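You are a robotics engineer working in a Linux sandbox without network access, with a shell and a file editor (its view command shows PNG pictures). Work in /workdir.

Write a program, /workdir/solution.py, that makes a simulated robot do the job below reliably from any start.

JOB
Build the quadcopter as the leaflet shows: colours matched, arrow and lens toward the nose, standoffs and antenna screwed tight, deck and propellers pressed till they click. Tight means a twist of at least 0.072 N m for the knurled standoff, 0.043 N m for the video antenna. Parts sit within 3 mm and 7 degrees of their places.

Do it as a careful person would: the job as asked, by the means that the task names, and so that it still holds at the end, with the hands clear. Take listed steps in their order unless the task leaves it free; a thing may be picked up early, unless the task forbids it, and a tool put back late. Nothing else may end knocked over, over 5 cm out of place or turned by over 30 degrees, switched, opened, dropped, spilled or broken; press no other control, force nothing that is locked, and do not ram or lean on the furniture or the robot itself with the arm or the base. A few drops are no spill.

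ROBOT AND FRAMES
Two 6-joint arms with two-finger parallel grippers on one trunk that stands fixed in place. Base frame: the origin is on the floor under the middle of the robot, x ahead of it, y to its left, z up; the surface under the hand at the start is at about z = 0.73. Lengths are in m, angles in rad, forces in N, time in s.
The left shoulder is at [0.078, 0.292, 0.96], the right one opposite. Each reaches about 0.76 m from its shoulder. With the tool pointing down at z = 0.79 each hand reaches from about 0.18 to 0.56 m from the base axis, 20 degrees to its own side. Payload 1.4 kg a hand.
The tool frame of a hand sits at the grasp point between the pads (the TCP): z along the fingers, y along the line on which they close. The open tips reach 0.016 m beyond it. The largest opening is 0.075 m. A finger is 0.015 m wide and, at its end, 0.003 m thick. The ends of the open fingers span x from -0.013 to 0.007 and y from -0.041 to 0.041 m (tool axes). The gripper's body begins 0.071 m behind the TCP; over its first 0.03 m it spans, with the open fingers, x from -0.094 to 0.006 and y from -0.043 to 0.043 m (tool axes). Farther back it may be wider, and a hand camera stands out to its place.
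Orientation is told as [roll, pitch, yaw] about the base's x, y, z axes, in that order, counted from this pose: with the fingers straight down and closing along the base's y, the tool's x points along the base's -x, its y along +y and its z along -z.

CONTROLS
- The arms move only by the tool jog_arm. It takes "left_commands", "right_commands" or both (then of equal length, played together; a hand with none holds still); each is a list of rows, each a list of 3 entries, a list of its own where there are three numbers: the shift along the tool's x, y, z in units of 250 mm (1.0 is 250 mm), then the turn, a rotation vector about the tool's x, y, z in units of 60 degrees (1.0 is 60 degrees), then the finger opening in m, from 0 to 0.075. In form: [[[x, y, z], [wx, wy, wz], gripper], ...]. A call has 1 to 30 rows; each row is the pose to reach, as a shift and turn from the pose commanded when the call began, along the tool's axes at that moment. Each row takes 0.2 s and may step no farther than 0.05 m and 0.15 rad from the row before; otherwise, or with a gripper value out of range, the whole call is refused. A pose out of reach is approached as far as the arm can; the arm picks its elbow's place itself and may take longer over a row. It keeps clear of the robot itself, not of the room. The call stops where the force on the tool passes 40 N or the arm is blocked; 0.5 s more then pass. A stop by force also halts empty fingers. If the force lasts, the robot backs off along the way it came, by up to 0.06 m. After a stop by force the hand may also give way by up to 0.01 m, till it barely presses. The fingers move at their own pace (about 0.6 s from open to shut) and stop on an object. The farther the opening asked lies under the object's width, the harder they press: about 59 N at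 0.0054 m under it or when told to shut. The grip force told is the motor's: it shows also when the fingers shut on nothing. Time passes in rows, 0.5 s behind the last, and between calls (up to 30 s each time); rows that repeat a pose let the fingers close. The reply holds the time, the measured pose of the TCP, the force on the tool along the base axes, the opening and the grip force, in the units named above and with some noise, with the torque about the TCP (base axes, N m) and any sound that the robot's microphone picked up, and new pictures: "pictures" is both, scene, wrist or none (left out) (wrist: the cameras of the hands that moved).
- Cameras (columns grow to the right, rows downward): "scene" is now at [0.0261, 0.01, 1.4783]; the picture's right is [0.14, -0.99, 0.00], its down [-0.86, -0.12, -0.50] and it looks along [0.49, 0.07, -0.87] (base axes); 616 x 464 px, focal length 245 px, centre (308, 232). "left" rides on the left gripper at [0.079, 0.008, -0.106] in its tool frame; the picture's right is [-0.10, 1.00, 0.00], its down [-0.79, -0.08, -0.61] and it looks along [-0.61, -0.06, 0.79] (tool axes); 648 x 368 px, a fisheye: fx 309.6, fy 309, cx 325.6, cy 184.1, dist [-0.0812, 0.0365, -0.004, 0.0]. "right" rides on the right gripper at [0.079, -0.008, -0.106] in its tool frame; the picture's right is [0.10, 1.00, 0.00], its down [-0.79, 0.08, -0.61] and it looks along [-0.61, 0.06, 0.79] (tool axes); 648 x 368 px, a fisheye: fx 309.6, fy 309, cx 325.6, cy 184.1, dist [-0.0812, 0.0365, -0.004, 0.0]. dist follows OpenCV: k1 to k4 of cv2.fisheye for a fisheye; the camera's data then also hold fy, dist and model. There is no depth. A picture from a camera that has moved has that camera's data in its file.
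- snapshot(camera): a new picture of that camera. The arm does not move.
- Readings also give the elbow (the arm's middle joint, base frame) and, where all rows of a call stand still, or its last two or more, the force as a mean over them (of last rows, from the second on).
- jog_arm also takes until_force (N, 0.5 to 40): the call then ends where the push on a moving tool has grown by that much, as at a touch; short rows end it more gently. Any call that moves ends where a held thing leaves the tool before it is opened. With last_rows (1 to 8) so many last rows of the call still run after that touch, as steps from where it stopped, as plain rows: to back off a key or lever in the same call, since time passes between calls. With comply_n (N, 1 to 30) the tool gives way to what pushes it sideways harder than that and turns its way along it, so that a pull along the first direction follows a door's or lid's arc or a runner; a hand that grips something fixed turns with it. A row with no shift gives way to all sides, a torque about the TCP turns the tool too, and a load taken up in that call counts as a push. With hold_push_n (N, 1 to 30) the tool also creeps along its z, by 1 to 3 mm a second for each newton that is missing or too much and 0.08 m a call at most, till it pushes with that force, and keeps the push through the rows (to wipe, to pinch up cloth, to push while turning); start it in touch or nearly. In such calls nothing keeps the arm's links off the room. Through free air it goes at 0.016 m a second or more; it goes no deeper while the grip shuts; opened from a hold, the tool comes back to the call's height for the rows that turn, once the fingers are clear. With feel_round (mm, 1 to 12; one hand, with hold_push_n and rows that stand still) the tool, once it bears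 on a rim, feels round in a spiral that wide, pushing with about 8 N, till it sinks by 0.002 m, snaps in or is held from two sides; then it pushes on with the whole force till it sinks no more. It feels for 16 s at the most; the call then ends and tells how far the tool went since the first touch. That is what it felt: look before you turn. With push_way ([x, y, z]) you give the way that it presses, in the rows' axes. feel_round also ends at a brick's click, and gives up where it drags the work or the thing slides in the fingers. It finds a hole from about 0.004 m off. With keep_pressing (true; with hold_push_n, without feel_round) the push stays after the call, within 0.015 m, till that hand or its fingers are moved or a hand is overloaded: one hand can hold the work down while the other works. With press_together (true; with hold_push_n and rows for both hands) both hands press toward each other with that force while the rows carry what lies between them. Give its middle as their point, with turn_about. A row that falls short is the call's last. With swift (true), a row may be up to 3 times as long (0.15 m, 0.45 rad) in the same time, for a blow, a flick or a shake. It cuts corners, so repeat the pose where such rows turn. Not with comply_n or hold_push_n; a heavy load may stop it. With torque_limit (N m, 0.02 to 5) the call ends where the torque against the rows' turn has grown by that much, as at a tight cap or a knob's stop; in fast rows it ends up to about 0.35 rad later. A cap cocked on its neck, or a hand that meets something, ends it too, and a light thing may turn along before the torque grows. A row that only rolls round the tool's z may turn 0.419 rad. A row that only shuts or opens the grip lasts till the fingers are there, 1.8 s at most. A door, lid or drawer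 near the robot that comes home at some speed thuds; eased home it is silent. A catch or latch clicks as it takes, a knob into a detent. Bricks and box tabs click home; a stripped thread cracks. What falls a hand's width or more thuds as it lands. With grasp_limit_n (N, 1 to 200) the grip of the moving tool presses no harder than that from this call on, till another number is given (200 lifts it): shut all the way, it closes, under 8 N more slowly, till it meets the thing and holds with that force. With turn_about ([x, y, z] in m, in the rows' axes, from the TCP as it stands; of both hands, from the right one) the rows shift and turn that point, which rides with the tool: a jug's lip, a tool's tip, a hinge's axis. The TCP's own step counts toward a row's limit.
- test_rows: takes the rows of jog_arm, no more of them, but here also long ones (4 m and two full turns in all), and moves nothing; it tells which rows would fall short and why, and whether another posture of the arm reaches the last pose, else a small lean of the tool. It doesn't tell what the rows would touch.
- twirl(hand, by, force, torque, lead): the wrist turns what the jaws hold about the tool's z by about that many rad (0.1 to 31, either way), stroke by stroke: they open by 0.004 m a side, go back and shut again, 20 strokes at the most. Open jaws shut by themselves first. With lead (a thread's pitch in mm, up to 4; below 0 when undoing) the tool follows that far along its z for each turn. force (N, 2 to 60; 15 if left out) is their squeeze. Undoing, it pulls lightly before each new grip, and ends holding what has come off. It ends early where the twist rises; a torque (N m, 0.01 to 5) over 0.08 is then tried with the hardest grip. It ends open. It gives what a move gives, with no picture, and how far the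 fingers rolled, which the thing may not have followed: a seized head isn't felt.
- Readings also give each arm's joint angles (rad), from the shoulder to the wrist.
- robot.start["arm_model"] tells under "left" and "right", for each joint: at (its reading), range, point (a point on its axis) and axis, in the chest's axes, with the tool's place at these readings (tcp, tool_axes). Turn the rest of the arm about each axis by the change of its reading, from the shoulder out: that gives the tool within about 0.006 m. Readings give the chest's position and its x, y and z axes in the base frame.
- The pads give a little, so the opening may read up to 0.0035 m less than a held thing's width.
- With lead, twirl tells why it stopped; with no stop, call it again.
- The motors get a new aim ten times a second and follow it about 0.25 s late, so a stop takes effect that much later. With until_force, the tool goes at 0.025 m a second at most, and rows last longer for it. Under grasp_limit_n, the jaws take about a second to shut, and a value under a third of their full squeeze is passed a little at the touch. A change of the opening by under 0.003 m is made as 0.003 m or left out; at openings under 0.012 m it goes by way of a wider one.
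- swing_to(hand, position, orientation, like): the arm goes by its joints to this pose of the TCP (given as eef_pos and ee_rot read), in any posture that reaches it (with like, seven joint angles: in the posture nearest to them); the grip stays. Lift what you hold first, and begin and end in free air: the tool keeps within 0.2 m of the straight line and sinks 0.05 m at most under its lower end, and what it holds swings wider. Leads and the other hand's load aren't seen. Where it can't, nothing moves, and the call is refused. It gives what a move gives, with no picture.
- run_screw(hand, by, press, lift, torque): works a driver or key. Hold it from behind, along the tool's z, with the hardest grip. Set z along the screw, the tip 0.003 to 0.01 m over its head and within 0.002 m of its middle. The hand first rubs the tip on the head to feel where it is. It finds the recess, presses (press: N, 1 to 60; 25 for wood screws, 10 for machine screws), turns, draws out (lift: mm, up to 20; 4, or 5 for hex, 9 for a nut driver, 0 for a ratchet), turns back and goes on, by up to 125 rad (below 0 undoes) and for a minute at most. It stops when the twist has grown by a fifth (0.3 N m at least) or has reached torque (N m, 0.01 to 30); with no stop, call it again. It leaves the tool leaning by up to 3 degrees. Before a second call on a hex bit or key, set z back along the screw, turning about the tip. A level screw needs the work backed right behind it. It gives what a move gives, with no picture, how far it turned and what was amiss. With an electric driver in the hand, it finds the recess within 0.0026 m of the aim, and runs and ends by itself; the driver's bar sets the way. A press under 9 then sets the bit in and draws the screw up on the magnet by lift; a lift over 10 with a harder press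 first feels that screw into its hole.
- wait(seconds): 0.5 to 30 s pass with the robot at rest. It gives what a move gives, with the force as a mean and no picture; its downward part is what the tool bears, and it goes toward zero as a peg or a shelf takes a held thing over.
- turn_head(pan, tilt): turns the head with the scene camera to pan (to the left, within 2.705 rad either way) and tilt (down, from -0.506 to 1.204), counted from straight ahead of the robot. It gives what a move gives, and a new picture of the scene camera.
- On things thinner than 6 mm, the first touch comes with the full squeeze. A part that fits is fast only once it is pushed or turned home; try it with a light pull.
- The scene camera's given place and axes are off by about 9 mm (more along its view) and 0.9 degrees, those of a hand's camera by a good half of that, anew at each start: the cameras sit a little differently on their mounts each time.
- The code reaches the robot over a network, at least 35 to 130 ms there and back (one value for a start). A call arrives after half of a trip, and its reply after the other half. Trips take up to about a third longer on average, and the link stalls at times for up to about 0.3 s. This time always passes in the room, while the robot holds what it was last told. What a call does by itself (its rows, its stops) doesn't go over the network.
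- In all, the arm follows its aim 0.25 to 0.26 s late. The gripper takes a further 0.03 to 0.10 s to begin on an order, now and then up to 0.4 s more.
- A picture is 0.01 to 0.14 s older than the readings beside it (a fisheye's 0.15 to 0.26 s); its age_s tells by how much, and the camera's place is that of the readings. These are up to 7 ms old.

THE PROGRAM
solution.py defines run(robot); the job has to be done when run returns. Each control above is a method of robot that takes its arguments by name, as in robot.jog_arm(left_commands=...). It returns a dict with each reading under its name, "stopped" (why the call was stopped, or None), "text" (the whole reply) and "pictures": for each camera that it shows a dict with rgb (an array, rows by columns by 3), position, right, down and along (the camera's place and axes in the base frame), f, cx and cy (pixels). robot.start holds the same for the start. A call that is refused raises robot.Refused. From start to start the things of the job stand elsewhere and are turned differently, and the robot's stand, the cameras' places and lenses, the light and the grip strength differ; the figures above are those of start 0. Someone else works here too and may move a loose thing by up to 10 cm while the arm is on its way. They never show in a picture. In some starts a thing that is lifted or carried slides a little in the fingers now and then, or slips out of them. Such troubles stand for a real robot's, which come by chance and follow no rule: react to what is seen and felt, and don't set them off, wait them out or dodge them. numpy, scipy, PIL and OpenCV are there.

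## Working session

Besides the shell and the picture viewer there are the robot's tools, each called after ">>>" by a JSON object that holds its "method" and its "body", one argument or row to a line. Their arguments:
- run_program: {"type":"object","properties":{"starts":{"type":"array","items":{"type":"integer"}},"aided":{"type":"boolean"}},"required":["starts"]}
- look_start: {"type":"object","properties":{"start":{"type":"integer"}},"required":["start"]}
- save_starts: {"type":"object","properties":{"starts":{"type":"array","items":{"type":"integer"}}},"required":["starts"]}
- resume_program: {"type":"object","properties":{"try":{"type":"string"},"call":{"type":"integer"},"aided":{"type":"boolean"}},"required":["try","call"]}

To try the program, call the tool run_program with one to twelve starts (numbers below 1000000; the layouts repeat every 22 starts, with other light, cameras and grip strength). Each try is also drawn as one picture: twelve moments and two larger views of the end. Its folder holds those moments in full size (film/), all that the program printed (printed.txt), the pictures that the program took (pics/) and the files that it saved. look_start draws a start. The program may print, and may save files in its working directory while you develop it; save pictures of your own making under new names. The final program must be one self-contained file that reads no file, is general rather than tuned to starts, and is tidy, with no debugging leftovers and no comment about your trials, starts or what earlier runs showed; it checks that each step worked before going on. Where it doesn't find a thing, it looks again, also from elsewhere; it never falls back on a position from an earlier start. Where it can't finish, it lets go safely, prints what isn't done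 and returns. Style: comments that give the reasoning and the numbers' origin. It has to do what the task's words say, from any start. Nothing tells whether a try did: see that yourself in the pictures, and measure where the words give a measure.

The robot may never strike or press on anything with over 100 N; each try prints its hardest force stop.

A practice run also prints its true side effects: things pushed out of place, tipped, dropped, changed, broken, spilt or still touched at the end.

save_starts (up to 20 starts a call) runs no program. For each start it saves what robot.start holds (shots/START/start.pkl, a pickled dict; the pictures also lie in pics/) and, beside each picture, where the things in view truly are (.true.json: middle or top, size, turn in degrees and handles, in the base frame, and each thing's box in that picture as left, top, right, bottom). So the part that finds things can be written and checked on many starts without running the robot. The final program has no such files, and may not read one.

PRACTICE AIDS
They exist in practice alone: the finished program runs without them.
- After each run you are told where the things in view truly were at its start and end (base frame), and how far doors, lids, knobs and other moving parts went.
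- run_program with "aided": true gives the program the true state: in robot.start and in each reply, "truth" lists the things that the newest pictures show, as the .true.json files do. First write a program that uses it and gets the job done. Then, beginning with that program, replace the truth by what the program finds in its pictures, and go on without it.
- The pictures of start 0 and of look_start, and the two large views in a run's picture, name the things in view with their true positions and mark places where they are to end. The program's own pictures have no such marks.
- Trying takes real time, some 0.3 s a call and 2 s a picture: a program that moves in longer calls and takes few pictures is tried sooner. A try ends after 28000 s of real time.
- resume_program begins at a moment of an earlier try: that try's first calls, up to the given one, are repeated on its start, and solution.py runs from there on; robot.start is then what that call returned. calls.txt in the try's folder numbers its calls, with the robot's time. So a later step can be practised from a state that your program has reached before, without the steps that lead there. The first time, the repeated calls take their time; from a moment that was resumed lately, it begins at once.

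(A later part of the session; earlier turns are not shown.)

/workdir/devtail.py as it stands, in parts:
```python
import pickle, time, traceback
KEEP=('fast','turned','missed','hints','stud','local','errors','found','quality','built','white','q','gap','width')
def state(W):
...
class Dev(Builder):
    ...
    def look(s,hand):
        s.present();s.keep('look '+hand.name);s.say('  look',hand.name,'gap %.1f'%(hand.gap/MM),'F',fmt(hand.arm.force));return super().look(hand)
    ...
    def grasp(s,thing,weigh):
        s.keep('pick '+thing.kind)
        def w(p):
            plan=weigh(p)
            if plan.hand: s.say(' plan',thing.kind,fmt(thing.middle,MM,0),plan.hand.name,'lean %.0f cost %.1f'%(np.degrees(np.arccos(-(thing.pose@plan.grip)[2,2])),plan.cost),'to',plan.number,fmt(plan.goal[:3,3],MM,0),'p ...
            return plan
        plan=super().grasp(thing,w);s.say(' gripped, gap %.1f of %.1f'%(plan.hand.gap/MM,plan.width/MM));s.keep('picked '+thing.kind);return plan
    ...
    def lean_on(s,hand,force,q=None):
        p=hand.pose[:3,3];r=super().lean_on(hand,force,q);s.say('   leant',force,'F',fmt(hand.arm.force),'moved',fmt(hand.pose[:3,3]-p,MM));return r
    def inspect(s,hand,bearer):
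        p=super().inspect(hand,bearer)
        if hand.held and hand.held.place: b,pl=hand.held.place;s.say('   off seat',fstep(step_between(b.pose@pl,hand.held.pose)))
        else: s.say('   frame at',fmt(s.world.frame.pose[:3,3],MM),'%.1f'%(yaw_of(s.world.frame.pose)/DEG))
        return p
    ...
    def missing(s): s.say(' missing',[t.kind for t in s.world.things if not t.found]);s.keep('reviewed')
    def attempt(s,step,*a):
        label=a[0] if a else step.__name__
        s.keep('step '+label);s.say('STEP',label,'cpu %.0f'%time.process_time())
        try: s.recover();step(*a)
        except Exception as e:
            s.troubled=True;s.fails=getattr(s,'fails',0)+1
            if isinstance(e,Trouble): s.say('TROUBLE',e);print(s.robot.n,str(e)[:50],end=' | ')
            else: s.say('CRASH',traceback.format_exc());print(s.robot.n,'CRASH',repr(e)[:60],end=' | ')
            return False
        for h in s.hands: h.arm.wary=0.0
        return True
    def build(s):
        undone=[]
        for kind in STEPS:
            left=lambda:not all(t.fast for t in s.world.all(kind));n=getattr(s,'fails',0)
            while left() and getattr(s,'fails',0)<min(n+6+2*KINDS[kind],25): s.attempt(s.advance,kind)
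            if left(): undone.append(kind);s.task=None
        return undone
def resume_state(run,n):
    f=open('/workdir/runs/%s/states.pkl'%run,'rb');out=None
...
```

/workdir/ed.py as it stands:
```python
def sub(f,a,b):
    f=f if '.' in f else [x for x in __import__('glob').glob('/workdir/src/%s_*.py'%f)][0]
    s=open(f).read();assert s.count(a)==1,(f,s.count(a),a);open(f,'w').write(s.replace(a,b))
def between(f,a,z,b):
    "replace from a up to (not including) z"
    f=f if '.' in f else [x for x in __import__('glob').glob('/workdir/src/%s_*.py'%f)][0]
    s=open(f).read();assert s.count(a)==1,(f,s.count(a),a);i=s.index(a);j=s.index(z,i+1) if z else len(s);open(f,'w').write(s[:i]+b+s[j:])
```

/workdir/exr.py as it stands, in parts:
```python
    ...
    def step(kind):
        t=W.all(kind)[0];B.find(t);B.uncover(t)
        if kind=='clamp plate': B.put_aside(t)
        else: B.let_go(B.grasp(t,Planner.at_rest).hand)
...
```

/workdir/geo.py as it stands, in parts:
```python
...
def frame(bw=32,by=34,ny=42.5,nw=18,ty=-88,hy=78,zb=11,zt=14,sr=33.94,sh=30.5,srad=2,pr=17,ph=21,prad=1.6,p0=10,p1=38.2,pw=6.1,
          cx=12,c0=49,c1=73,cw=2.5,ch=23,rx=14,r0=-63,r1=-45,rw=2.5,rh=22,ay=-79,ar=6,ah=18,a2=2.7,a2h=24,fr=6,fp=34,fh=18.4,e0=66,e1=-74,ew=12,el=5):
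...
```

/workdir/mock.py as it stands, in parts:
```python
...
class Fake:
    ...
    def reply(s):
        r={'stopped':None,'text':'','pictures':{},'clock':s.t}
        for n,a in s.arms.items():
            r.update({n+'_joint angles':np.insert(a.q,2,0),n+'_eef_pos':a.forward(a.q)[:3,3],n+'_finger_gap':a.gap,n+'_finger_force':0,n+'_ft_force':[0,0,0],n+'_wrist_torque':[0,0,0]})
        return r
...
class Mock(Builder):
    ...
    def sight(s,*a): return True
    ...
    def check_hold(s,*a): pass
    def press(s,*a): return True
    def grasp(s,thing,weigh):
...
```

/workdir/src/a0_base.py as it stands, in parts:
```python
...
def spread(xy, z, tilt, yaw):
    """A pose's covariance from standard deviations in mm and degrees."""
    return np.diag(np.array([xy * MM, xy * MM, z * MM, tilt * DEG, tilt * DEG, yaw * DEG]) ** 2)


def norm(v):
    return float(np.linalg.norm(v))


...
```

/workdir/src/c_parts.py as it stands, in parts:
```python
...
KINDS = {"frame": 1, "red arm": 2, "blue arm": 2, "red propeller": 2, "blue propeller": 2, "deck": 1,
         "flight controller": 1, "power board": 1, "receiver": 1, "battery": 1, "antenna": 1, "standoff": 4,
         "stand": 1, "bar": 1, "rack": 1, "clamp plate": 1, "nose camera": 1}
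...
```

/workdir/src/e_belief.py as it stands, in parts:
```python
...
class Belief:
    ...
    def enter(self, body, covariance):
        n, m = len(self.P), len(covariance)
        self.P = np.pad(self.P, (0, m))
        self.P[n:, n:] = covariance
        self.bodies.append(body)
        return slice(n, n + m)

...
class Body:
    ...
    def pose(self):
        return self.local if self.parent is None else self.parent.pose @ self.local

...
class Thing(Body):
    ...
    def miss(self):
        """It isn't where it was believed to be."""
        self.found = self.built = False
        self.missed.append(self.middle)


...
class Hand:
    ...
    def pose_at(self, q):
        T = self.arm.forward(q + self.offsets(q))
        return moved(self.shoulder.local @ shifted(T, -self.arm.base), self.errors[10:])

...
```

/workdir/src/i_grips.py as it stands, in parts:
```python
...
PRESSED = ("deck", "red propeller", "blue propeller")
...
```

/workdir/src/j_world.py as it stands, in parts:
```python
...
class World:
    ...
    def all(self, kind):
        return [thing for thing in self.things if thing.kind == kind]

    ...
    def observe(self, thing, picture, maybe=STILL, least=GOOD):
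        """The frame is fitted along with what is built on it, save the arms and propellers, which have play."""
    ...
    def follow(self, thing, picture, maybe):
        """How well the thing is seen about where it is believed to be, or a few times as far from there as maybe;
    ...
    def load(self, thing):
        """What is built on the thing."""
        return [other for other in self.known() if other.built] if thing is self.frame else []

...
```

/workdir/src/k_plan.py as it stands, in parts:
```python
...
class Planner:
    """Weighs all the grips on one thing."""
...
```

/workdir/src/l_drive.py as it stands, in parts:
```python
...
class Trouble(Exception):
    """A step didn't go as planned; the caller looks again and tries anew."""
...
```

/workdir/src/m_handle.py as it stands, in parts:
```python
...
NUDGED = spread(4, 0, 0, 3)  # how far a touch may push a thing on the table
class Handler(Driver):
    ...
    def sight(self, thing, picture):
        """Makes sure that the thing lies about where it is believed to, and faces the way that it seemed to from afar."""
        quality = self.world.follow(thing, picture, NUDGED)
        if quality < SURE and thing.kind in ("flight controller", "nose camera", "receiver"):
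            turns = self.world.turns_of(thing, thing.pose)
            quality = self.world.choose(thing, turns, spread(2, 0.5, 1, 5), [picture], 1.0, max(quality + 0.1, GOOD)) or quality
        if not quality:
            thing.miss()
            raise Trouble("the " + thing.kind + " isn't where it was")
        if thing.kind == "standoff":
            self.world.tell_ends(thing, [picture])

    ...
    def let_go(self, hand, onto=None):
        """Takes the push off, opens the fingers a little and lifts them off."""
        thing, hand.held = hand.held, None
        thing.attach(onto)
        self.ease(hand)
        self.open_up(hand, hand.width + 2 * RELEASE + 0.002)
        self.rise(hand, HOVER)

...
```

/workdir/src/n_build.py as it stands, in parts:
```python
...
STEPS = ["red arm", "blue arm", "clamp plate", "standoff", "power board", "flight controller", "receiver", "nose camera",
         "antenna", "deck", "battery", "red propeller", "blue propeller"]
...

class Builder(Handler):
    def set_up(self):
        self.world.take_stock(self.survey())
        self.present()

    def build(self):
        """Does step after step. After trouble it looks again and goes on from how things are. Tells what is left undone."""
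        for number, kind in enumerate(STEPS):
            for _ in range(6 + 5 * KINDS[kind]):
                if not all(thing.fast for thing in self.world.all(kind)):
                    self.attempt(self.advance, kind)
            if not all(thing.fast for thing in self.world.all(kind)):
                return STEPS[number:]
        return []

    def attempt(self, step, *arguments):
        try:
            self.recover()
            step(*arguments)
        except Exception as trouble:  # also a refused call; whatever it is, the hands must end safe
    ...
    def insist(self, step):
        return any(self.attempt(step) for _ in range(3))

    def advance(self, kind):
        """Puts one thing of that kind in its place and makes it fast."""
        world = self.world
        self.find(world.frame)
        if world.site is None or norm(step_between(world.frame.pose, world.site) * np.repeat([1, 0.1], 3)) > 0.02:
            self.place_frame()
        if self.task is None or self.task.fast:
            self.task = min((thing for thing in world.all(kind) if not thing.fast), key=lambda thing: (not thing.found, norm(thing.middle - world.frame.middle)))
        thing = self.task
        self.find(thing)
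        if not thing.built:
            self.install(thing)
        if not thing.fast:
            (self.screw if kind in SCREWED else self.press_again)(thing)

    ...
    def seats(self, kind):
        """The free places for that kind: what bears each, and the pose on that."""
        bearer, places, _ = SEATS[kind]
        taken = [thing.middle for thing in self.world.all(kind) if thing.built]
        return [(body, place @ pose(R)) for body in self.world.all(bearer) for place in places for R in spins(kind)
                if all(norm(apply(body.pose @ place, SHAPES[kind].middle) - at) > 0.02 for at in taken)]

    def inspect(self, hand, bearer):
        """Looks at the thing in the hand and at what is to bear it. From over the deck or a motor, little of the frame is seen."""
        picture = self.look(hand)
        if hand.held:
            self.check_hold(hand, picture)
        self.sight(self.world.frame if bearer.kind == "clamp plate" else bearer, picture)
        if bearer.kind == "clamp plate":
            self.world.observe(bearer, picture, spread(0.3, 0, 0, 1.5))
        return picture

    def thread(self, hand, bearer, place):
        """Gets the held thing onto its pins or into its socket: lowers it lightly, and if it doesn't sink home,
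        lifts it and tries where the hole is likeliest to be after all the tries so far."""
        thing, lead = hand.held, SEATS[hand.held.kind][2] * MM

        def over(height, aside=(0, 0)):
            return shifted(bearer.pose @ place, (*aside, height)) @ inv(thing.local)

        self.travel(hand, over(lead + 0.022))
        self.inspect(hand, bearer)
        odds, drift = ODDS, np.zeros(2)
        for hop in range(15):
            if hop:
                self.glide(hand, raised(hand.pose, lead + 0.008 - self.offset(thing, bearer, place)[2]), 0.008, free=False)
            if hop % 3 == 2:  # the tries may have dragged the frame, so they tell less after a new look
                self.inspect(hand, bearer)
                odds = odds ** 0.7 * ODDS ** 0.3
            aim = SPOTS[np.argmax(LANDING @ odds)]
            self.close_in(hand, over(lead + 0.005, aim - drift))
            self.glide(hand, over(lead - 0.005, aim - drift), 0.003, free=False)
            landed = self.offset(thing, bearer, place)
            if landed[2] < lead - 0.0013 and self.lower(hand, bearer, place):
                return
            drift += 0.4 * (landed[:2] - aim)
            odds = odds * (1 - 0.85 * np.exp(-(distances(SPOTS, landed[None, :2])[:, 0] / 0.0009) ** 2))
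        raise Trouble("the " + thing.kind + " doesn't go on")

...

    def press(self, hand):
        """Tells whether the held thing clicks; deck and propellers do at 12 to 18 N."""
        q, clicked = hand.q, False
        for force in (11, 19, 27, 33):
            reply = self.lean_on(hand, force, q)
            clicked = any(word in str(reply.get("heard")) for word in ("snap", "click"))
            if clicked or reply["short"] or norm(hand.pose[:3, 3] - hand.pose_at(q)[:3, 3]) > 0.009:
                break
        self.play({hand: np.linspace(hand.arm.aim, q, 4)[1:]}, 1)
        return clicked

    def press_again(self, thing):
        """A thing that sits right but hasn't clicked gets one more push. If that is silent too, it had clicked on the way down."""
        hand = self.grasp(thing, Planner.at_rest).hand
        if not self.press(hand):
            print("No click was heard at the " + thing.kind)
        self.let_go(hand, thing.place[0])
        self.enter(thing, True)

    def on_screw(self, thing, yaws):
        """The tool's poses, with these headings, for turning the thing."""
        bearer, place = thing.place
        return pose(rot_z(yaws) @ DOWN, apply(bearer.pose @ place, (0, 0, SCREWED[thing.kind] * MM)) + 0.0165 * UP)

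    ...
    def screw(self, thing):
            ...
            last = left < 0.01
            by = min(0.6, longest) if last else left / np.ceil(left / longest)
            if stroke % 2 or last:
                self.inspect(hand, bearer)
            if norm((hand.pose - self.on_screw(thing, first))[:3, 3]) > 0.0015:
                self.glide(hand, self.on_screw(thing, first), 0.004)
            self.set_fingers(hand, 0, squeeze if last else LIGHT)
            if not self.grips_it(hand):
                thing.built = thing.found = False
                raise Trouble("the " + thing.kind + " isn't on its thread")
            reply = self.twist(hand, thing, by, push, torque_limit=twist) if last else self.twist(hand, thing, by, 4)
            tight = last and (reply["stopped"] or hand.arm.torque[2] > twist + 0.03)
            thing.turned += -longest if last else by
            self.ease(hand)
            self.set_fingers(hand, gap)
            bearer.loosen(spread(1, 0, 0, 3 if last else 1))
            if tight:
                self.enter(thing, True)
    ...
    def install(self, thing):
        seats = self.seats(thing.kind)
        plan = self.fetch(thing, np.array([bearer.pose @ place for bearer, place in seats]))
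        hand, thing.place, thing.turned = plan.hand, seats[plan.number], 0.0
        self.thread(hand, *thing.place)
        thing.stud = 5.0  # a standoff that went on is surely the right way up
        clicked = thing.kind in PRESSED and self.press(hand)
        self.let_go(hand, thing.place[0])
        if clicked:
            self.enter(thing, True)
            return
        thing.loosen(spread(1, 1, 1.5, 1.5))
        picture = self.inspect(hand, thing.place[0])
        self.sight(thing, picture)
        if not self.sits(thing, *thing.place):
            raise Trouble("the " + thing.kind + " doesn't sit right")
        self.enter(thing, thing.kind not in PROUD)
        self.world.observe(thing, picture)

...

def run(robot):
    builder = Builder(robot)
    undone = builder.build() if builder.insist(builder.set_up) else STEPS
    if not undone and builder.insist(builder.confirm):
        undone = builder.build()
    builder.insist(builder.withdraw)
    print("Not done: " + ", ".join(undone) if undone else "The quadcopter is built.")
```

```bash
cd /workdir && cat > e2.py <<'E'
from ed import *
sub('n',"""class Builder(Handler):
    def set_up""",'''class Builder(Handler):
    def note(self, reply):
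        """A catch snaps as it takes and pops as it lets go. The one that was heard is the one nearest to a hand."""
        super().note(reply)
        placed = [thing for thing in self.world.things if thing.kind in PRESSED and thing.place]
        for sound in re.findall("snap|click|pop", str(reply.get("heard"))) if placed else []:
            thing = min(placed, key=lambda thing: min(norm(thing.middle - hand.pose[:3, 3]) for hand in self.hands))
            thing.clicked = sound != "pop"
            thing.fast &= thing.clicked
        return reply

    def set_up''')
between('n',"    def inspect(","    def thread(",'''    def inspect(self, hand, bearer):
        """Looks at the thing in the hand and at what is to bear it. From over the deck or a motor little of the frame is seen,
        so there it is only the second choice."""
        picture, world = self.look(hand), self.world
        if hand.held:
            self.check_hold(hand, picture)
        if bearer.kind in ("frame", "clamp plate") or not world.follow(bearer, picture, NUDGED):
            self.sight(world.frame, picture)
        if bearer.kind == "clamp plate":
            world.observe(bearer, picture, spread(0.3, 0, 0, 1.5))
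        return picture

''')
between('n',"    def press(","    def on_screw(",'''    def press(self, hand):
        """Pushes harder and harder till the held thing clicks; deck and propellers do at 11 to 20 N. The push is then taken
        down to a light one, as going back to where the hand stood would pull at the catch."""
        q = hand.q
        for force in (11, 19, 27, 33):
            if hand.held.clicked or self.lean_on(hand, force, q)["short"] or norm(hand.pose[:3, 3] - hand.pose_at(q)[:3, 3]) > 0.009:
                break
        self.lean_on(hand, 4, q)
        if not hand.held.clicked:
            self.shunned.append((hand.held, hand, hand.pose))

    def press_again(self, thing):
        hand = self.grasp(thing, Planner.at_rest).hand
        self.press(hand)
        self.let_go(hand, thing.place[0])
        if not thing.clicked:
            raise Trouble("the " + thing.kind + " doesn't click")
        self.enter(thing, True)

''')
sub('n','''        hand, thing.place, thing.turned = plan.hand, seats[plan.number], 0.0
        self.thread(hand, *thing.place)
        thing.stud = 5.0  # a standoff that went on is surely the right way up
        clicked = thing.kind in PRESSED and self.press(hand)
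        self.let_go(hand, thing.place[0])
        if clicked:
''','''        hand, thing.place, thing.turned, thing.clicked = plan.hand, seats[plan.number], 0.0, False
        self.shunned.append((thing, hand, plan.goal @ plan.grip))
        self.thread(hand, *thing.place)
        self.shunned.pop()
        thing.stud = 5.0  # a standoff that went on is surely the right way up
        if thing.kind in PRESSED:
            self.press(hand)
        self.let_go(hand, thing.place[0])
        if thing.clicked:
''')
sub('n','''                thing.built = thing.found = False
''','''                thing.miss()
''')
E
./py e2.py; grep -n "press" mock.py; sed -i "s/KEEP=('fast',/KEEP=('clicked','fast',/" devtail.py; cat mock.py
```

```text
44:    def press(s,*a): return True
# kinematic mock: perfect knowledge, no pictures; checks planning on surveyed layouts
exec(open('boot.py').read())
class Fake:
    class Refused(Exception): pass
    def __init__(s):
        s.start=pickle.load(open('shots/0/start.pkl','rb'));s.arms={n:Arm(n,s.start) for n in('left','right')};s.t=0;s.calls=0;s.pics=0
        for a in s.arms.values(): a.gap=.075
    def reply(s):
        r={'stopped':None,'text':'','pictures':{},'clock':s.t}
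        for n,a in s.arms.items():
            r.update({n+'_joint angles':np.insert(a.q,2,0),n+'_eef_pos':a.forward(a.q)[:3,3],n+'_finger_gap':a.gap,n+'_finger_force':0,n+'_ft_force':[0,0,0],n+'_wrist_torque':[0,0,0]})
        return r
    def wait(s,seconds): s.t+=seconds;s.calls+=1;return s.reply()
    def jog_arm(s,**kw):
        s.calls+=1
        for n,a in s.arms.items():
            rows=kw.get(n+'_commands')
            if not rows: continue
            T0=a.forward(a.aim);last=T0
            for p,w,g in rows:
                T=T0@pose(rot_of(np.array(w)*60*DEG),np.array(p)*.25);d=step_between(last,T);assert norm(d[:3])<.05 and norm(d[3:])<.15;last=T
                a.aim=a.inverse(T);tr=a.trail(a.q);a.q=np.clip(a.q,a.aim-tr,a.aim+tr)
                assert (a.q>JOINT_LOW).all() and (a.q<JOINT_HIGH).all(),a.q
                s.check(n,a)
            a.gap=g if g>0 else s.width-.001;s.t+=.2*len(rows)+.5
        return s.reply()
    def check(s,n,a):
        h=s.B.hands[n=='right']
        if s.B.task and s.B.task.built and not s.B.task.fast and s.B.task.kind in SCREWED and a.gap<.02: return
        T=h.pose_at(a.q);key=(h.held,tuple(np.round(t.pose[:2,3],3).tobytes() for t in s.B.world.known(h.held)))
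        if getattr(s,'key',None)!=key: s.key=key;s.ground=s.B.world.ground(h.held)
        P=apply(T,SKIN[:,:3]+np.outer(SKIN[:,3],(0,max(a.gap,h.arm.opening,.005)/2+.001,0)));c=s.ground.cells(P);d=(s.ground.top[c]*1e-4+TABLE-P[:,2])
        if d.max()>.004: s.hits.append((round(d.max()*1000),P[d.argmax()].round(2).tolist()))
class Mock(Builder):
    def look(s,hand): s.robot.pics+=1;s.present()
    def sight(s,*a): return True
    def find(s,*a): pass
    def sits(s,*a): return True
    def rake(s,hand,thing,grip,by): s.log.append('rake%.0f'%(norm(by)*1000));super().rake(hand,thing,grip,by);thing.found=True
    def best_stroke(s,thing,gap): r=super().best_stroke(thing,gap);s.log.append('%s%.1f'%(r[0].name[0].upper(),r[2]));s.robot.width=PINCHES[thing.kind][0][2]*MM;return r
    def bend(s,*a): return np.zeros(6)
    def twist(s,hand,thing,by,force,**o): r=super().twist(hand,thing,by,force,**o);r['stopped']=bool(o);return r
    def check_hold(s,*a): pass
    def press(s,*a): return True
    def grasp(s,thing,weigh):
        def w(p):
            plan=weigh(p);s.robot.width=plan.width
            if plan.hand: s.log.append('%s%.0f/%.0f%s'%(plan.hand.name[0],np.degrees(np.arccos(-(thing.pose@plan.grip)[2,2])),plan.cost,'' if plan.number is not None else '>'))
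            return plan
        return super().grasp(thing,w)
if __name__=='__main__':
  World.observe=lambda *a:None
  for st in map(int,sys.argv[1:]):
    R=Fake();B=R.B=Mock(R);set_state(B.world,pickle.load(open(f'v/w{st}.pkl','rb')));B.present();W=B.world;t0=time.time();out=[]
    for k,T,lean in truth(st):
        t=next((t for t in W.all(k) if not t.found),None)
        if t and len(W.all(k))==1: t.put(None,T,STILL);t.found=True
    for step in ['frame']+[k for k in STEPS for _ in range(KINDS[k])]:
        B.log=[];R.hits=[]
        try:
            if step=='frame': B.place_frame();B.log.append('site %s %.0f'%(W.site[:2,3],yaw_of(W.site)/DEG))
            elif any(t.found and not t.built for t in W.all(step)): B.advance(step)
        except Trouble as e:
            B.log.append('TROUBLE '+str(e));B.task=None
            for h in B.hands:
                if h.held: B.let_go(h)
        out.append(step.split()[-1][:5]+':'+' '.join(B.log)+(' HIT%s'%(max(R.hits),) if R.hits else ''))
    print(st,'cpu',round(time.time()-t0),'robot',round(R.t),R.calls,R.pics,' | '.join(out),flush=True)
```

```bash
cd /workdir && cat > e2.py <<'E'
from ed import *
between('n',"    def build(self):","    def attempt(",'''    def undone(self):
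        return [kind for kind in STEPS if not all(thing.fast for thing in self.world.all(kind))]

    def build(self):
        """Does step after step. After trouble it looks again and goes on from how things are. Tells whether it got through."""
        for kind in STEPS:
            for _ in range(6 + 5 * KINDS[kind]):
                if kind in self.undone():
                    self.attempt(self.advance, kind)
            if kind in self.undone():
                return False
        return True

''')
between('n',"        if self.task is None or self.task.fast:","        thing = self.task\n        self.find",'''        left = [thing for thing in world.all(kind) if not thing.fast]
        if self.task not in left:
            self.task = min(left, key=lambda thing: (not thing.found, norm(thing.middle - world.frame.middle)))
''')
between('n',"def run(robot):",None,'''def run(robot):
    builder = Builder(robot)
    if builder.insist(builder.set_up) and builder.build() and builder.insist(builder.confirm):
        builder.build()
    builder.insist(builder.withdraw)
    print("Not done: " + ", ".join(builder.undone()) if builder.undone() else "The quadcopter is built.")
''')
sub('devtail.py',"        return undone\n","        return not undone\n")
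sub('mock.py',"def press(s,*a): return True","def press(s,hand): hand.held.clicked=True")
E
./py e2.py; ./mk; time ./py mock.py 48
```

```text
Traceback (most recent call last):
  File "/workdir/mock.py", line 62, in <module>
    elif any(t.found and not t.built for t in W.all(step)): B.advance(step)
                                                            ~~~~~~~~~^^^^^^
  File "/workdir/src/n_build.py", line 76, in advance
    self.install(thing)
    ~~~~~~~~~~~~^^^^^^^
  File "/workdir/src/n_build.py", line 258, in install
    self.thread(hand, *thing.place)
    ~~~~~~~~~~~^^^^^^^^^^^^^^^^^^^^
  File "/workdir/src/n_build.py", line 130, in thread
    self.inspect(hand, bearer)
    ~~~~~~~~~~~~^^^^^^^^^^^^^^
  File "/workdir/src/n_build.py", line 115, in inspect
    if bearer.kind in ("frame", "clamp plate") or not world.follow(bearer, picture, NUDGED):
                                                      ~~~~~~~~~~~~^^^^^^^^^^^^^^^^^^^^^^^^^
  File "/workdir/src/j_world.py", line 100, in follow
    quality = self.observe(thing, picture, maybe, FAIR).quality
              ^^^^^^^^^^^^^^^^^^^^^^^^^^^^^^^^^^^^^^^^^^^^^^^^^
AttributeError: 'NoneType' object has no attribute 'quality'

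real	1m12.005s
user	1m10.015s
sys	0m1.975s
```

```bash
cd /workdir && sed -i 's/  World.observe=lambda \*a:None/  World.observe=lambda *a:None;World.follow=lambda *a:1/' mock.py && time ./py mock.py 48 && ./mk
```

```text
48 cpu 80 robot 1413 631 117 frame:l7/6> l0/2 site [0.44 0.16] 160 | arm:l34/8 | arm:l0/3 | arm:l0/3 | arm:l38/5 | plate:l22/6 | stand:r45/16> l0/3 L3.7 | stand:r0/20> r37/12> l0/3 L3.7 | stand:r38/37> l37/13> l0/3 L3.7 | stand:r23/6> rake90 r38/29> l37/14> l0/3 L3.7 | board:l8/4 | contr:r8/8> l7/3 | recei:l15/2 | camer:r15/2 | anten:l0/3 L3.7 | deck:r30/3 | batte:r52/7 | prope:l7/4 | prope:l7/4 | prope:l7/3 | prope:l52/18> l15/4
real	1m20.741s
user	1m18.679s
sys	0m2.048s
```

>>> {"method": "run_program", "body": {
  "starts": [127,134,125,135,129]
}}

```text
start 127: the program ran to its end; ended at 1967 s after 989 calls; force stops 0; side effects: none; picture: runs/022_start127/film.png
truly, at the start (base frame, m): quadcopter frame middle [0.381, 0.072, 0.745], turned -103.0 degrees; red motor arm middle [0.371, 0.201, 0.748], turned 16.0 degrees; blue motor arm middle [0.41, 0.376, 0.748], turned -144.0 degrees; red motor arm middle [0.547, 0.138, 0.748], turned -95.0 degrees; blue motor arm middle [0.505, 0.354, 0.754], turned 90.0 degrees; arm clamp plate middle [0.623, -0.275, 0.743], turned -93.0 degrees; green power board middle [0.252, -0.291, 0.734], turned -88.0 degrees; flight controller middle [0.475, -0.015, 0.736], turned -82.0 degrees; nose camera middle [0.512, -0.269, 0.741], turned -98.0 degrees; radio receiver middle [0.275, -0.375, 0.739], turned -100.0 degrees; small flight battery middle [0.508, -0.4, 0.743], turned -73.0 degrees; red propeller middle [0.688, 0.331, 0.739], turned 90.0 degrees; blue propeller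 middle [0.313, 0.432, 0.739], turned -89.0 degrees; red propeller middle [0.411, 0.479, 0.739], turned -179.0 degrees; blue propeller middle [0.527, 0.501, 0.739], turned 75.0 degrees; knurled standoff middle [0.283, -0.163, 0.736], turned -169.0 degrees
truly, at the end (base frame, m): quadcopter frame middle [0.386, 0.133, 0.746], turned -127.0 degrees; red motor arm middle [0.401, 0.054, 0.754], turned -81.0 degrees; blue motor arm middle [0.314, 0.119, 0.754], turned -172.0 degrees; red motor arm middle [0.377, 0.205, 0.754], turned 100.0 degrees; blue motor arm middle [0.465, 0.141, 0.754], turned 9.0 degrees; arm clamp plate middle [0.39, 0.13, 0.764], turned -126.0 degrees; green power board middle [0.391, 0.13, 0.758], turned -126.0 degrees; flight controller middle [0.391, 0.13, 0.769], turned -126.0 degrees; nose camera middle [0.443, 0.09, 0.757], turned -127.0 degrees; radio receiver middle [0.347, 0.162, 0.755], turned 53.0 degrees; small flight battery middle [0.39, 0.129, 0.801], turned 53.0 degrees; red propeller middle [0.409, 0.003, 0.779], turned 95.0 degrees; blue propeller middle [0.263, 0.112, 0.779], turned -172.0 degrees; red propeller middle [0.368, 0.255, 0.779], turned 100.0 degrees; blue propeller middle [0.515, 0.149, 0.779], turned 9.0 degrees; knurled standoff middle [0.395, 0.096, 0.772], turned 22.0 degrees
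816 the frame isn't where it was | 945 the frame isn't where it was | The quadcopter is built.

start 134: the program ran to its end; ended at 2126 s after 1057 calls; force stops 0; side effects: none; picture: runs/022_start134/film.png
truly, at the start (base frame, m): quadcopter frame middle [0.354, -0.122, 0.745], turned -84.0 degrees; red motor arm middle [0.342, -0.018, 0.748], turned -176.0 degrees; blue motor arm middle [0.289, 0.095, 0.748], turned -68.0 degrees; red motor arm middle [0.21, 0.082, 0.748], turned 87.0 degrees; blue motor arm middle [0.622, 0.341, 0.748], turned -180.0 degrees; arm clamp plate middle [0.339, -0.319, 0.754], turned 8.0 degrees; green power board middle [0.188, -0.117, 0.734], turned 147.0 degrees; flight controller middle [0.325, -0.336, 0.736], turned -121.0 degrees; nose camera middle [0.474, -0.134, 0.741], turned -143.0 degrees; radio receiver middle [0.233, -0.237, 0.739], turned 90.0 degrees; small flight battery middle [0.481, -0.346, 0.743], turned -78.0 degrees; red propeller middle [0.204, 0.258, 0.739], turned 80.0 degrees; blue propeller middle [0.279, 0.442, 0.739], turned 175.0 degrees; red propeller middle [0.332, 0.374, 0.739], turned -165.0 degrees; blue propeller middle [0.426, 0.276, 0.739], turned -29.0 degrees; knurled standoff middle [0.561, -0.346, 0.736], turned 0.0 degrees
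truly, at the end (base frame, m): quadcopter frame middle [0.38, 0.058, 0.746], turned -87.0 degrees; red motor arm middle [0.441, 0.007, 0.754], turned -43.0 degrees; blue motor arm middle [0.437, 0.115, 0.754], turned 47.0 degrees; red motor arm middle [0.33, 0.111, 0.754], turned 136.0 degrees; blue motor arm middle [0.333, 0.003, 0.754], turned -134.0 degrees; arm clamp plate middle [0.385, 0.059, 0.764], turned -88.0 degrees; green power board middle [0.385, 0.058, 0.758], turned 92.0 degrees; flight controller middle [0.385, 0.058, 0.769], turned -88.0 degrees; nose camera middle [0.452, 0.061, 0.757], turned -88.0 degrees; radio receiver middle [0.332, 0.057, 0.755], turned 93.0 degrees; small flight battery middle [0.385, 0.059, 0.801], turned 92.0 degrees; red propeller middle [0.293, 0.146, 0.779], turned 136.0 degrees; blue propeller middle [0.471, 0.152, 0.779], turned -133.0 degrees; red propeller middle [0.478, -0.028, 0.779], turned 137.0 degrees; blue propeller middle [0.298, -0.033, 0.779], turned 47.0 degrees; knurled standoff middle [0.36, 0.082, 0.772], turned -106.0 degrees
61 stopped in row 4 (left hand): the held thing left  | 217 the standoff isn't where it was | The quadcopter is built.

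start 125: the program ran to its end; ended at 2135 s after 1151 calls; force stops 0; side effects: none; picture: runs/022_start125/film.png
truly, at the start (base frame, m): quadcopter frame middle [0.522, -0.003, 0.745], turned 81.0 degrees; red motor arm middle [0.319, -0.091, 0.748], turned 149.0 degrees; blue motor arm middle [0.495, 0.204, 0.754], turned 90.0 degrees; red motor arm middle [0.323, 0.231, 0.748], turned 42.0 degrees; blue motor arm middle [0.667, 0.206, 0.748], turned 3.0 degrees; arm clamp plate middle [0.377, -0.338, 0.752], turned 103.0 degrees; green power board middle [0.39, -0.355, 0.734], turned -90.0 degrees; flight controller middle [0.587, -0.173, 0.736], turned 116.0 degrees; nose camera middle [0.298, -0.205, 0.741], turned 58.0 degrees; radio receiver middle [0.657, -0.386, 0.739], turned -136.0 degrees; small flight battery middle [0.555, -0.401, 0.743], turned -27.0 degrees; red propeller middle [0.36, 0.331, 0.739], turned 16.0 degrees; blue propeller middle [0.377, 0.424, 0.739], turned 18.0 degrees; red propeller middle [0.525, 0.299, 0.739], turned -1.0 degrees; blue propeller middle [0.564, 0.36, 0.739], turned 15.0 degrees; knurled standoff middle [0.292, -0.505, 0.736], turned -82.0 degrees
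truly, at the end (base frame, m): quadcopter frame middle [0.372, 0.02, 0.746], turned -179.0 degrees; red motor arm middle [0.322, -0.042, 0.754], turned -131.0 degrees; blue motor arm middle [0.43, -0.035, 0.754], turned -40.0 degrees; red motor arm middle [0.424, 0.073, 0.754], turned 49.0 degrees; blue motor arm middle [0.319, 0.069, 0.754], turned 134.0 degrees; arm clamp plate middle [0.372, 0.015, 0.764], turned -178.0 degrees; green power board middle [0.371, 0.014, 0.758], turned -178.0 degrees; flight controller middle [0.372, 0.014, 0.769], turned -178.0 degrees; nose camera middle [0.374, -0.052, 0.757], turned -179.0 degrees; radio receiver middle [0.371, 0.069, 0.755], turned 0.0 degrees; small flight battery middle [0.373, 0.015, 0.801], turned 2.0 degrees; red propeller middle [0.289, -0.08, 0.779], turned 49.0 degrees; blue propeller middle [0.468, -0.068, 0.779], turned 140.0 degrees; red propeller middle [0.457, 0.111, 0.779], turned 49.0 degrees; blue propeller middle [0.283, 0.105, 0.779], turned -45.0 degrees; knurled standoff middle [0.348, 0.039, 0.772], turned -178.0 degrees
266 the standoff doesn't go on | 369 the standoff isn't where it was | 419 the standoff isn't where it was | The quadcopter is built.

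start 135: the program ran to its end; ended at 2241 s after 1224 calls; force stops 0; side effects: none; picture: runs/022_start135/film.png
truly, at the start (base frame, m): quadcopter frame middle [0.324, -0.033, 0.745], turned 13.0 degrees; red motor arm middle [0.393, 0.335, 0.748], turned 148.0 degrees; blue motor arm middle [0.441, 0.477, 0.748], turned -20.0 degrees; red motor arm middle [0.309, 0.145, 0.748], turned -106.0 degrees; blue motor arm middle [0.684, 0.314, 0.748], turned 125.0 degrees; arm clamp plate middle [0.446, -0.137, 0.745], turned -74.0 degrees; green power board middle [0.628, -0.028, 0.734], turned 53.0 degrees; flight controller middle [0.533, 0.096, 0.736], turned -159.0 degrees; nose camera middle [0.635, -0.173, 0.741], turned 69.0 degrees; radio receiver middle [0.771, -0.391, 0.739], turned -28.0 degrees; small flight battery middle [0.541, -0.062, 0.743], turned 125.0 degrees; red propeller middle [0.517, 0.341, 0.739], turned -116.0 degrees; blue propeller middle [0.436, 0.12, 0.739], turned -115.0 degrees; red propeller middle [0.57, 0.192, 0.739], turned -173.0 degrees; blue propeller middle [0.658, 0.429, 0.739], turned 25.0 degrees; knurled standoff middle [0.367, -0.336, 0.736], turned -147.0 degrees
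truly, at the end (base frame, m): quadcopter frame middle [0.361, -0.047, 0.746], turned -90.0 degrees; red motor arm middle [0.419, -0.101, 0.754], turned -45.0 degrees; blue motor arm middle [0.312, -0.102, 0.754], turned -135.0 degrees; red motor arm middle [0.311, 0.006, 0.754], turned 136.0 degrees; blue motor arm middle [0.42, 0.006, 0.754], turned 45.0 degrees; arm clamp plate middle [0.366, -0.047, 0.764], turned 0.0 degrees; green power board middle [0.366, -0.047, 0.758], turned 90.0 degrees; flight controller middle [0.366, -0.047, 0.769], turned -90.0 degrees; nose camera middle [0.433, -0.048, 0.757], turned -90.0 degrees; radio receiver middle [0.312, -0.046, 0.755], turned 89.0 degrees; small flight battery middle [0.365, -0.046, 0.801], turned 89.0 degrees; red propeller middle [0.455, -0.137, 0.779], turned 135.0 degrees; blue propeller middle [0.456, 0.042, 0.779], turned 44.0 degrees; red propeller middle [0.274, 0.041, 0.779], turned -44.0 degrees; blue propeller middle [0.276, -0.138, 0.779], turned -135.0 degrees; knurled standoff middle [0.342, -0.071, 0.772], turned 23.0 degrees
154 the red arm doesn't sit right | 285 the standoff isn't where it was | 863 the receiver isn't where it was | 1179 the blue propeller doesn't go on | The quadcopter is built.

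start 129: the program ran to its end; ended at 2113 s after 1135 calls; force stops 0; side effects: none; picture: runs/022_start129/film.png
truly, at the start (base frame, m): quadcopter frame middle [0.53, 0.104, 0.745], turned 44.0 degrees; red motor arm middle [0.345, 0.121, 0.748], turned -90.0 degrees; blue motor arm middle [0.65, 0.265, 0.748], turned 167.0 degrees; red motor arm middle [0.278, 0.34, 0.748], turned 15.0 degrees; blue motor arm middle [0.511, 0.311, 0.754], turned 87.0 degrees; arm clamp plate middle [0.402, -0.186, 0.753], turned 49.0 degrees; green power board middle [0.24, 0.095, 0.734], turned 15.0 degrees; flight controller middle [0.266, -0.097, 0.736], turned 162.0 degrees; nose camera middle [0.409, 0.038, 0.741], turned 126.0 degrees; radio receiver middle [0.252, -0.291, 0.739], turned -102.0 degrees; small flight battery middle [0.455, -0.065, 0.743], turned 34.0 degrees; red propeller middle [0.282, 0.41, 0.739], turned 10.0 degrees; blue propeller middle [0.311, 0.455, 0.739], turned 179.0 degrees; red propeller middle [0.605, 0.353, 0.739], turned -26.0 degrees; blue propeller middle [0.465, 0.478, 0.739], turned -8.0 degrees; knurled standoff middle [0.301, -0.314, 0.736], turned 130.0 degrees
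truly, at the end (base frame, m): quadcopter frame middle [0.413, 0.114, 0.746], turned 169.0 degrees; red motor arm middle [0.351, 0.064, 0.754], turned -143.0 degrees; blue motor arm middle [0.368, 0.171, 0.754], turned 126.0 degrees; red motor arm middle [0.475, 0.153, 0.754], turned 36.0 degrees; blue motor arm middle [0.457, 0.046, 0.754], turned -53.0 degrees; arm clamp plate middle [0.413, 0.109, 0.764], turned 169.0 degrees; green power board middle [0.413, 0.11, 0.758], turned -11.0 degrees; flight controller middle [0.412, 0.109, 0.769], turned 169.0 degrees; nose camera middle [0.399, 0.044, 0.757], turned 168.0 degrees; radio receiver middle [0.423, 0.161, 0.755], turned -11.0 degrees; small flight battery middle [0.412, 0.109, 0.801], turned -11.0 degrees; red propeller middle [0.517, 0.182, 0.779], turned -146.0 degrees; blue propeller middle [0.339, 0.212, 0.779], turned 125.0 degrees; red propeller middle [0.31, 0.033, 0.779], turned -142.0 degrees; blue propeller middle [0.487, 0.006, 0.779], turned -54.0 degrees; knurled standoff middle [0.441, 0.128, 0.772], turned 10.0 degrees
217 the standoff isn't where it was | 823 the antenna isn't where it was | 836 the antenna isn't where it was | The quadcopter is built.
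```

```bash
cd /workdir; ls runs/022_start125 | head -30; ls runs/022_start125/film | head -20; cat start0/pics/000_scene.json | head -30; ls shots/0 shots/0/pics; python3 -c "
import json;d=json.load(open('shots/0/pics/000_scene.true.json'));print(json.dumps(d)[:1800])"
```

```text
calls.pkl
calls.txt
film
film.png
log.txt
pics
printed.txt
solution.py
states.pkl
00_0s.png
01_71s.png
02_128s.png
03_198s.png
04_308s.png
05_478s.png
06_737s.png
07_917s.png
08_1137s.png
09_1407s.png
10_1733s.png
11_2135s.png
{"position": [0.0261, 0.01, 1.4783], "right": [0.1374, -0.9905, 0.0], "down": [-0.8592, -0.1192, -0.4976], "along": [0.4929, 0.0684, -0.8674], "f": 245.0, "cx": 308.0, "cy": 232.0, "age_s": 0.099}shots/0:
pics
start.pkl

shots/0/pics:
000_left.json
000_left.png
000_left.true.json
000_right.json
000_right.png
000_right.true.json
000_scene.json
000_scene.png
000_scene.true.json
{"time_s": 0.0, "things": [{"name": "quadcopter frame", "centre": [0.419, 0.08, 0.745], "size": [0.064, 0.166, 0.031], "yaw": -93.0, "tilt": 0, "foot_top_z": [0.73, 0.761], "box": [289, 218, 311, 262]}, {"name": "red motor arm", "centre": [0.675, 0.516, 0.748], "size": [0.131, 0.029, 0.048], "yaw": 172.0, "tilt": 8, "foot_top_z": [0.715, 0.781], "box": [190, 166, 210, 185]}, {"name": "blue motor arm", "centre": [0.35, 0.376, 0.748], "size": [0.131, 0.029, 0.048], "yaw": -159.0, "tilt": 8, "foot_top_z": [0.715, 0.781], "box": [203, 233, 215, 266]}, {"name": "red motor arm", "centre": [0.476, 0.194, 0.748], "size": [0.131, 0.029, 0.048], "yaw": 89.0, "tilt": 8, "foot_top_z": [0.715, 0.781], "box": [252, 213, 289, 228]}, {"name": "blue motor arm", "centre": [0.64, 0.386, 0.748], "size": [0.131, 0.029, 0.048], "yaw": 4.0, "tilt": 8, "foot_top_z": [0.715, 0.781]}, {"name": "arm clamp plate", "centre":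 [0.364, 0.192, 0.743], "size": [0.058, 0.058, 0.026], "yaw": 51.0, "tilt": 0, "foot_top_z": [0.73, 0.755], "box": [253, 241, 277, 263]}, {"name": "green power board", "centre": [0.322, -0.055, 0.734], "size": [0.036, 0.036, 0.009], "yaw": -119.0, "tilt": 0, "foot_top_z": [0.73, 0.739], "box": [329, 264, 345, 279]}, {"name": "flight controller", "centre": [0.627, -0.334, 0.736], "size": [0.036, 0.036, 0.012], "yaw": 48.0, "tilt": 0, "foot_top_z": [0.73, 0.742], "box": [409, 198, 424, 210]}, {"name": "nose camera", "centre": [0.604, 0.027, 0.741], "size": [0.022, 0.033, 0.023], "yaw": 72.0, "tilt": 0, "foot_top_z": [0.73, 0.753], "box": [317, 193, 325, 202]}, {"name": "radio receiver", "centre": [0.455, -0.052, 0.739], "size": [0.026, 0.016, 0.019], "yaw": 136.0, "tilt": 0, "foot_top_z": [0.73, 0.749], "box": [335, 230, 344, 240]}, {"name": "small flight battery", "centre": [0.29
```

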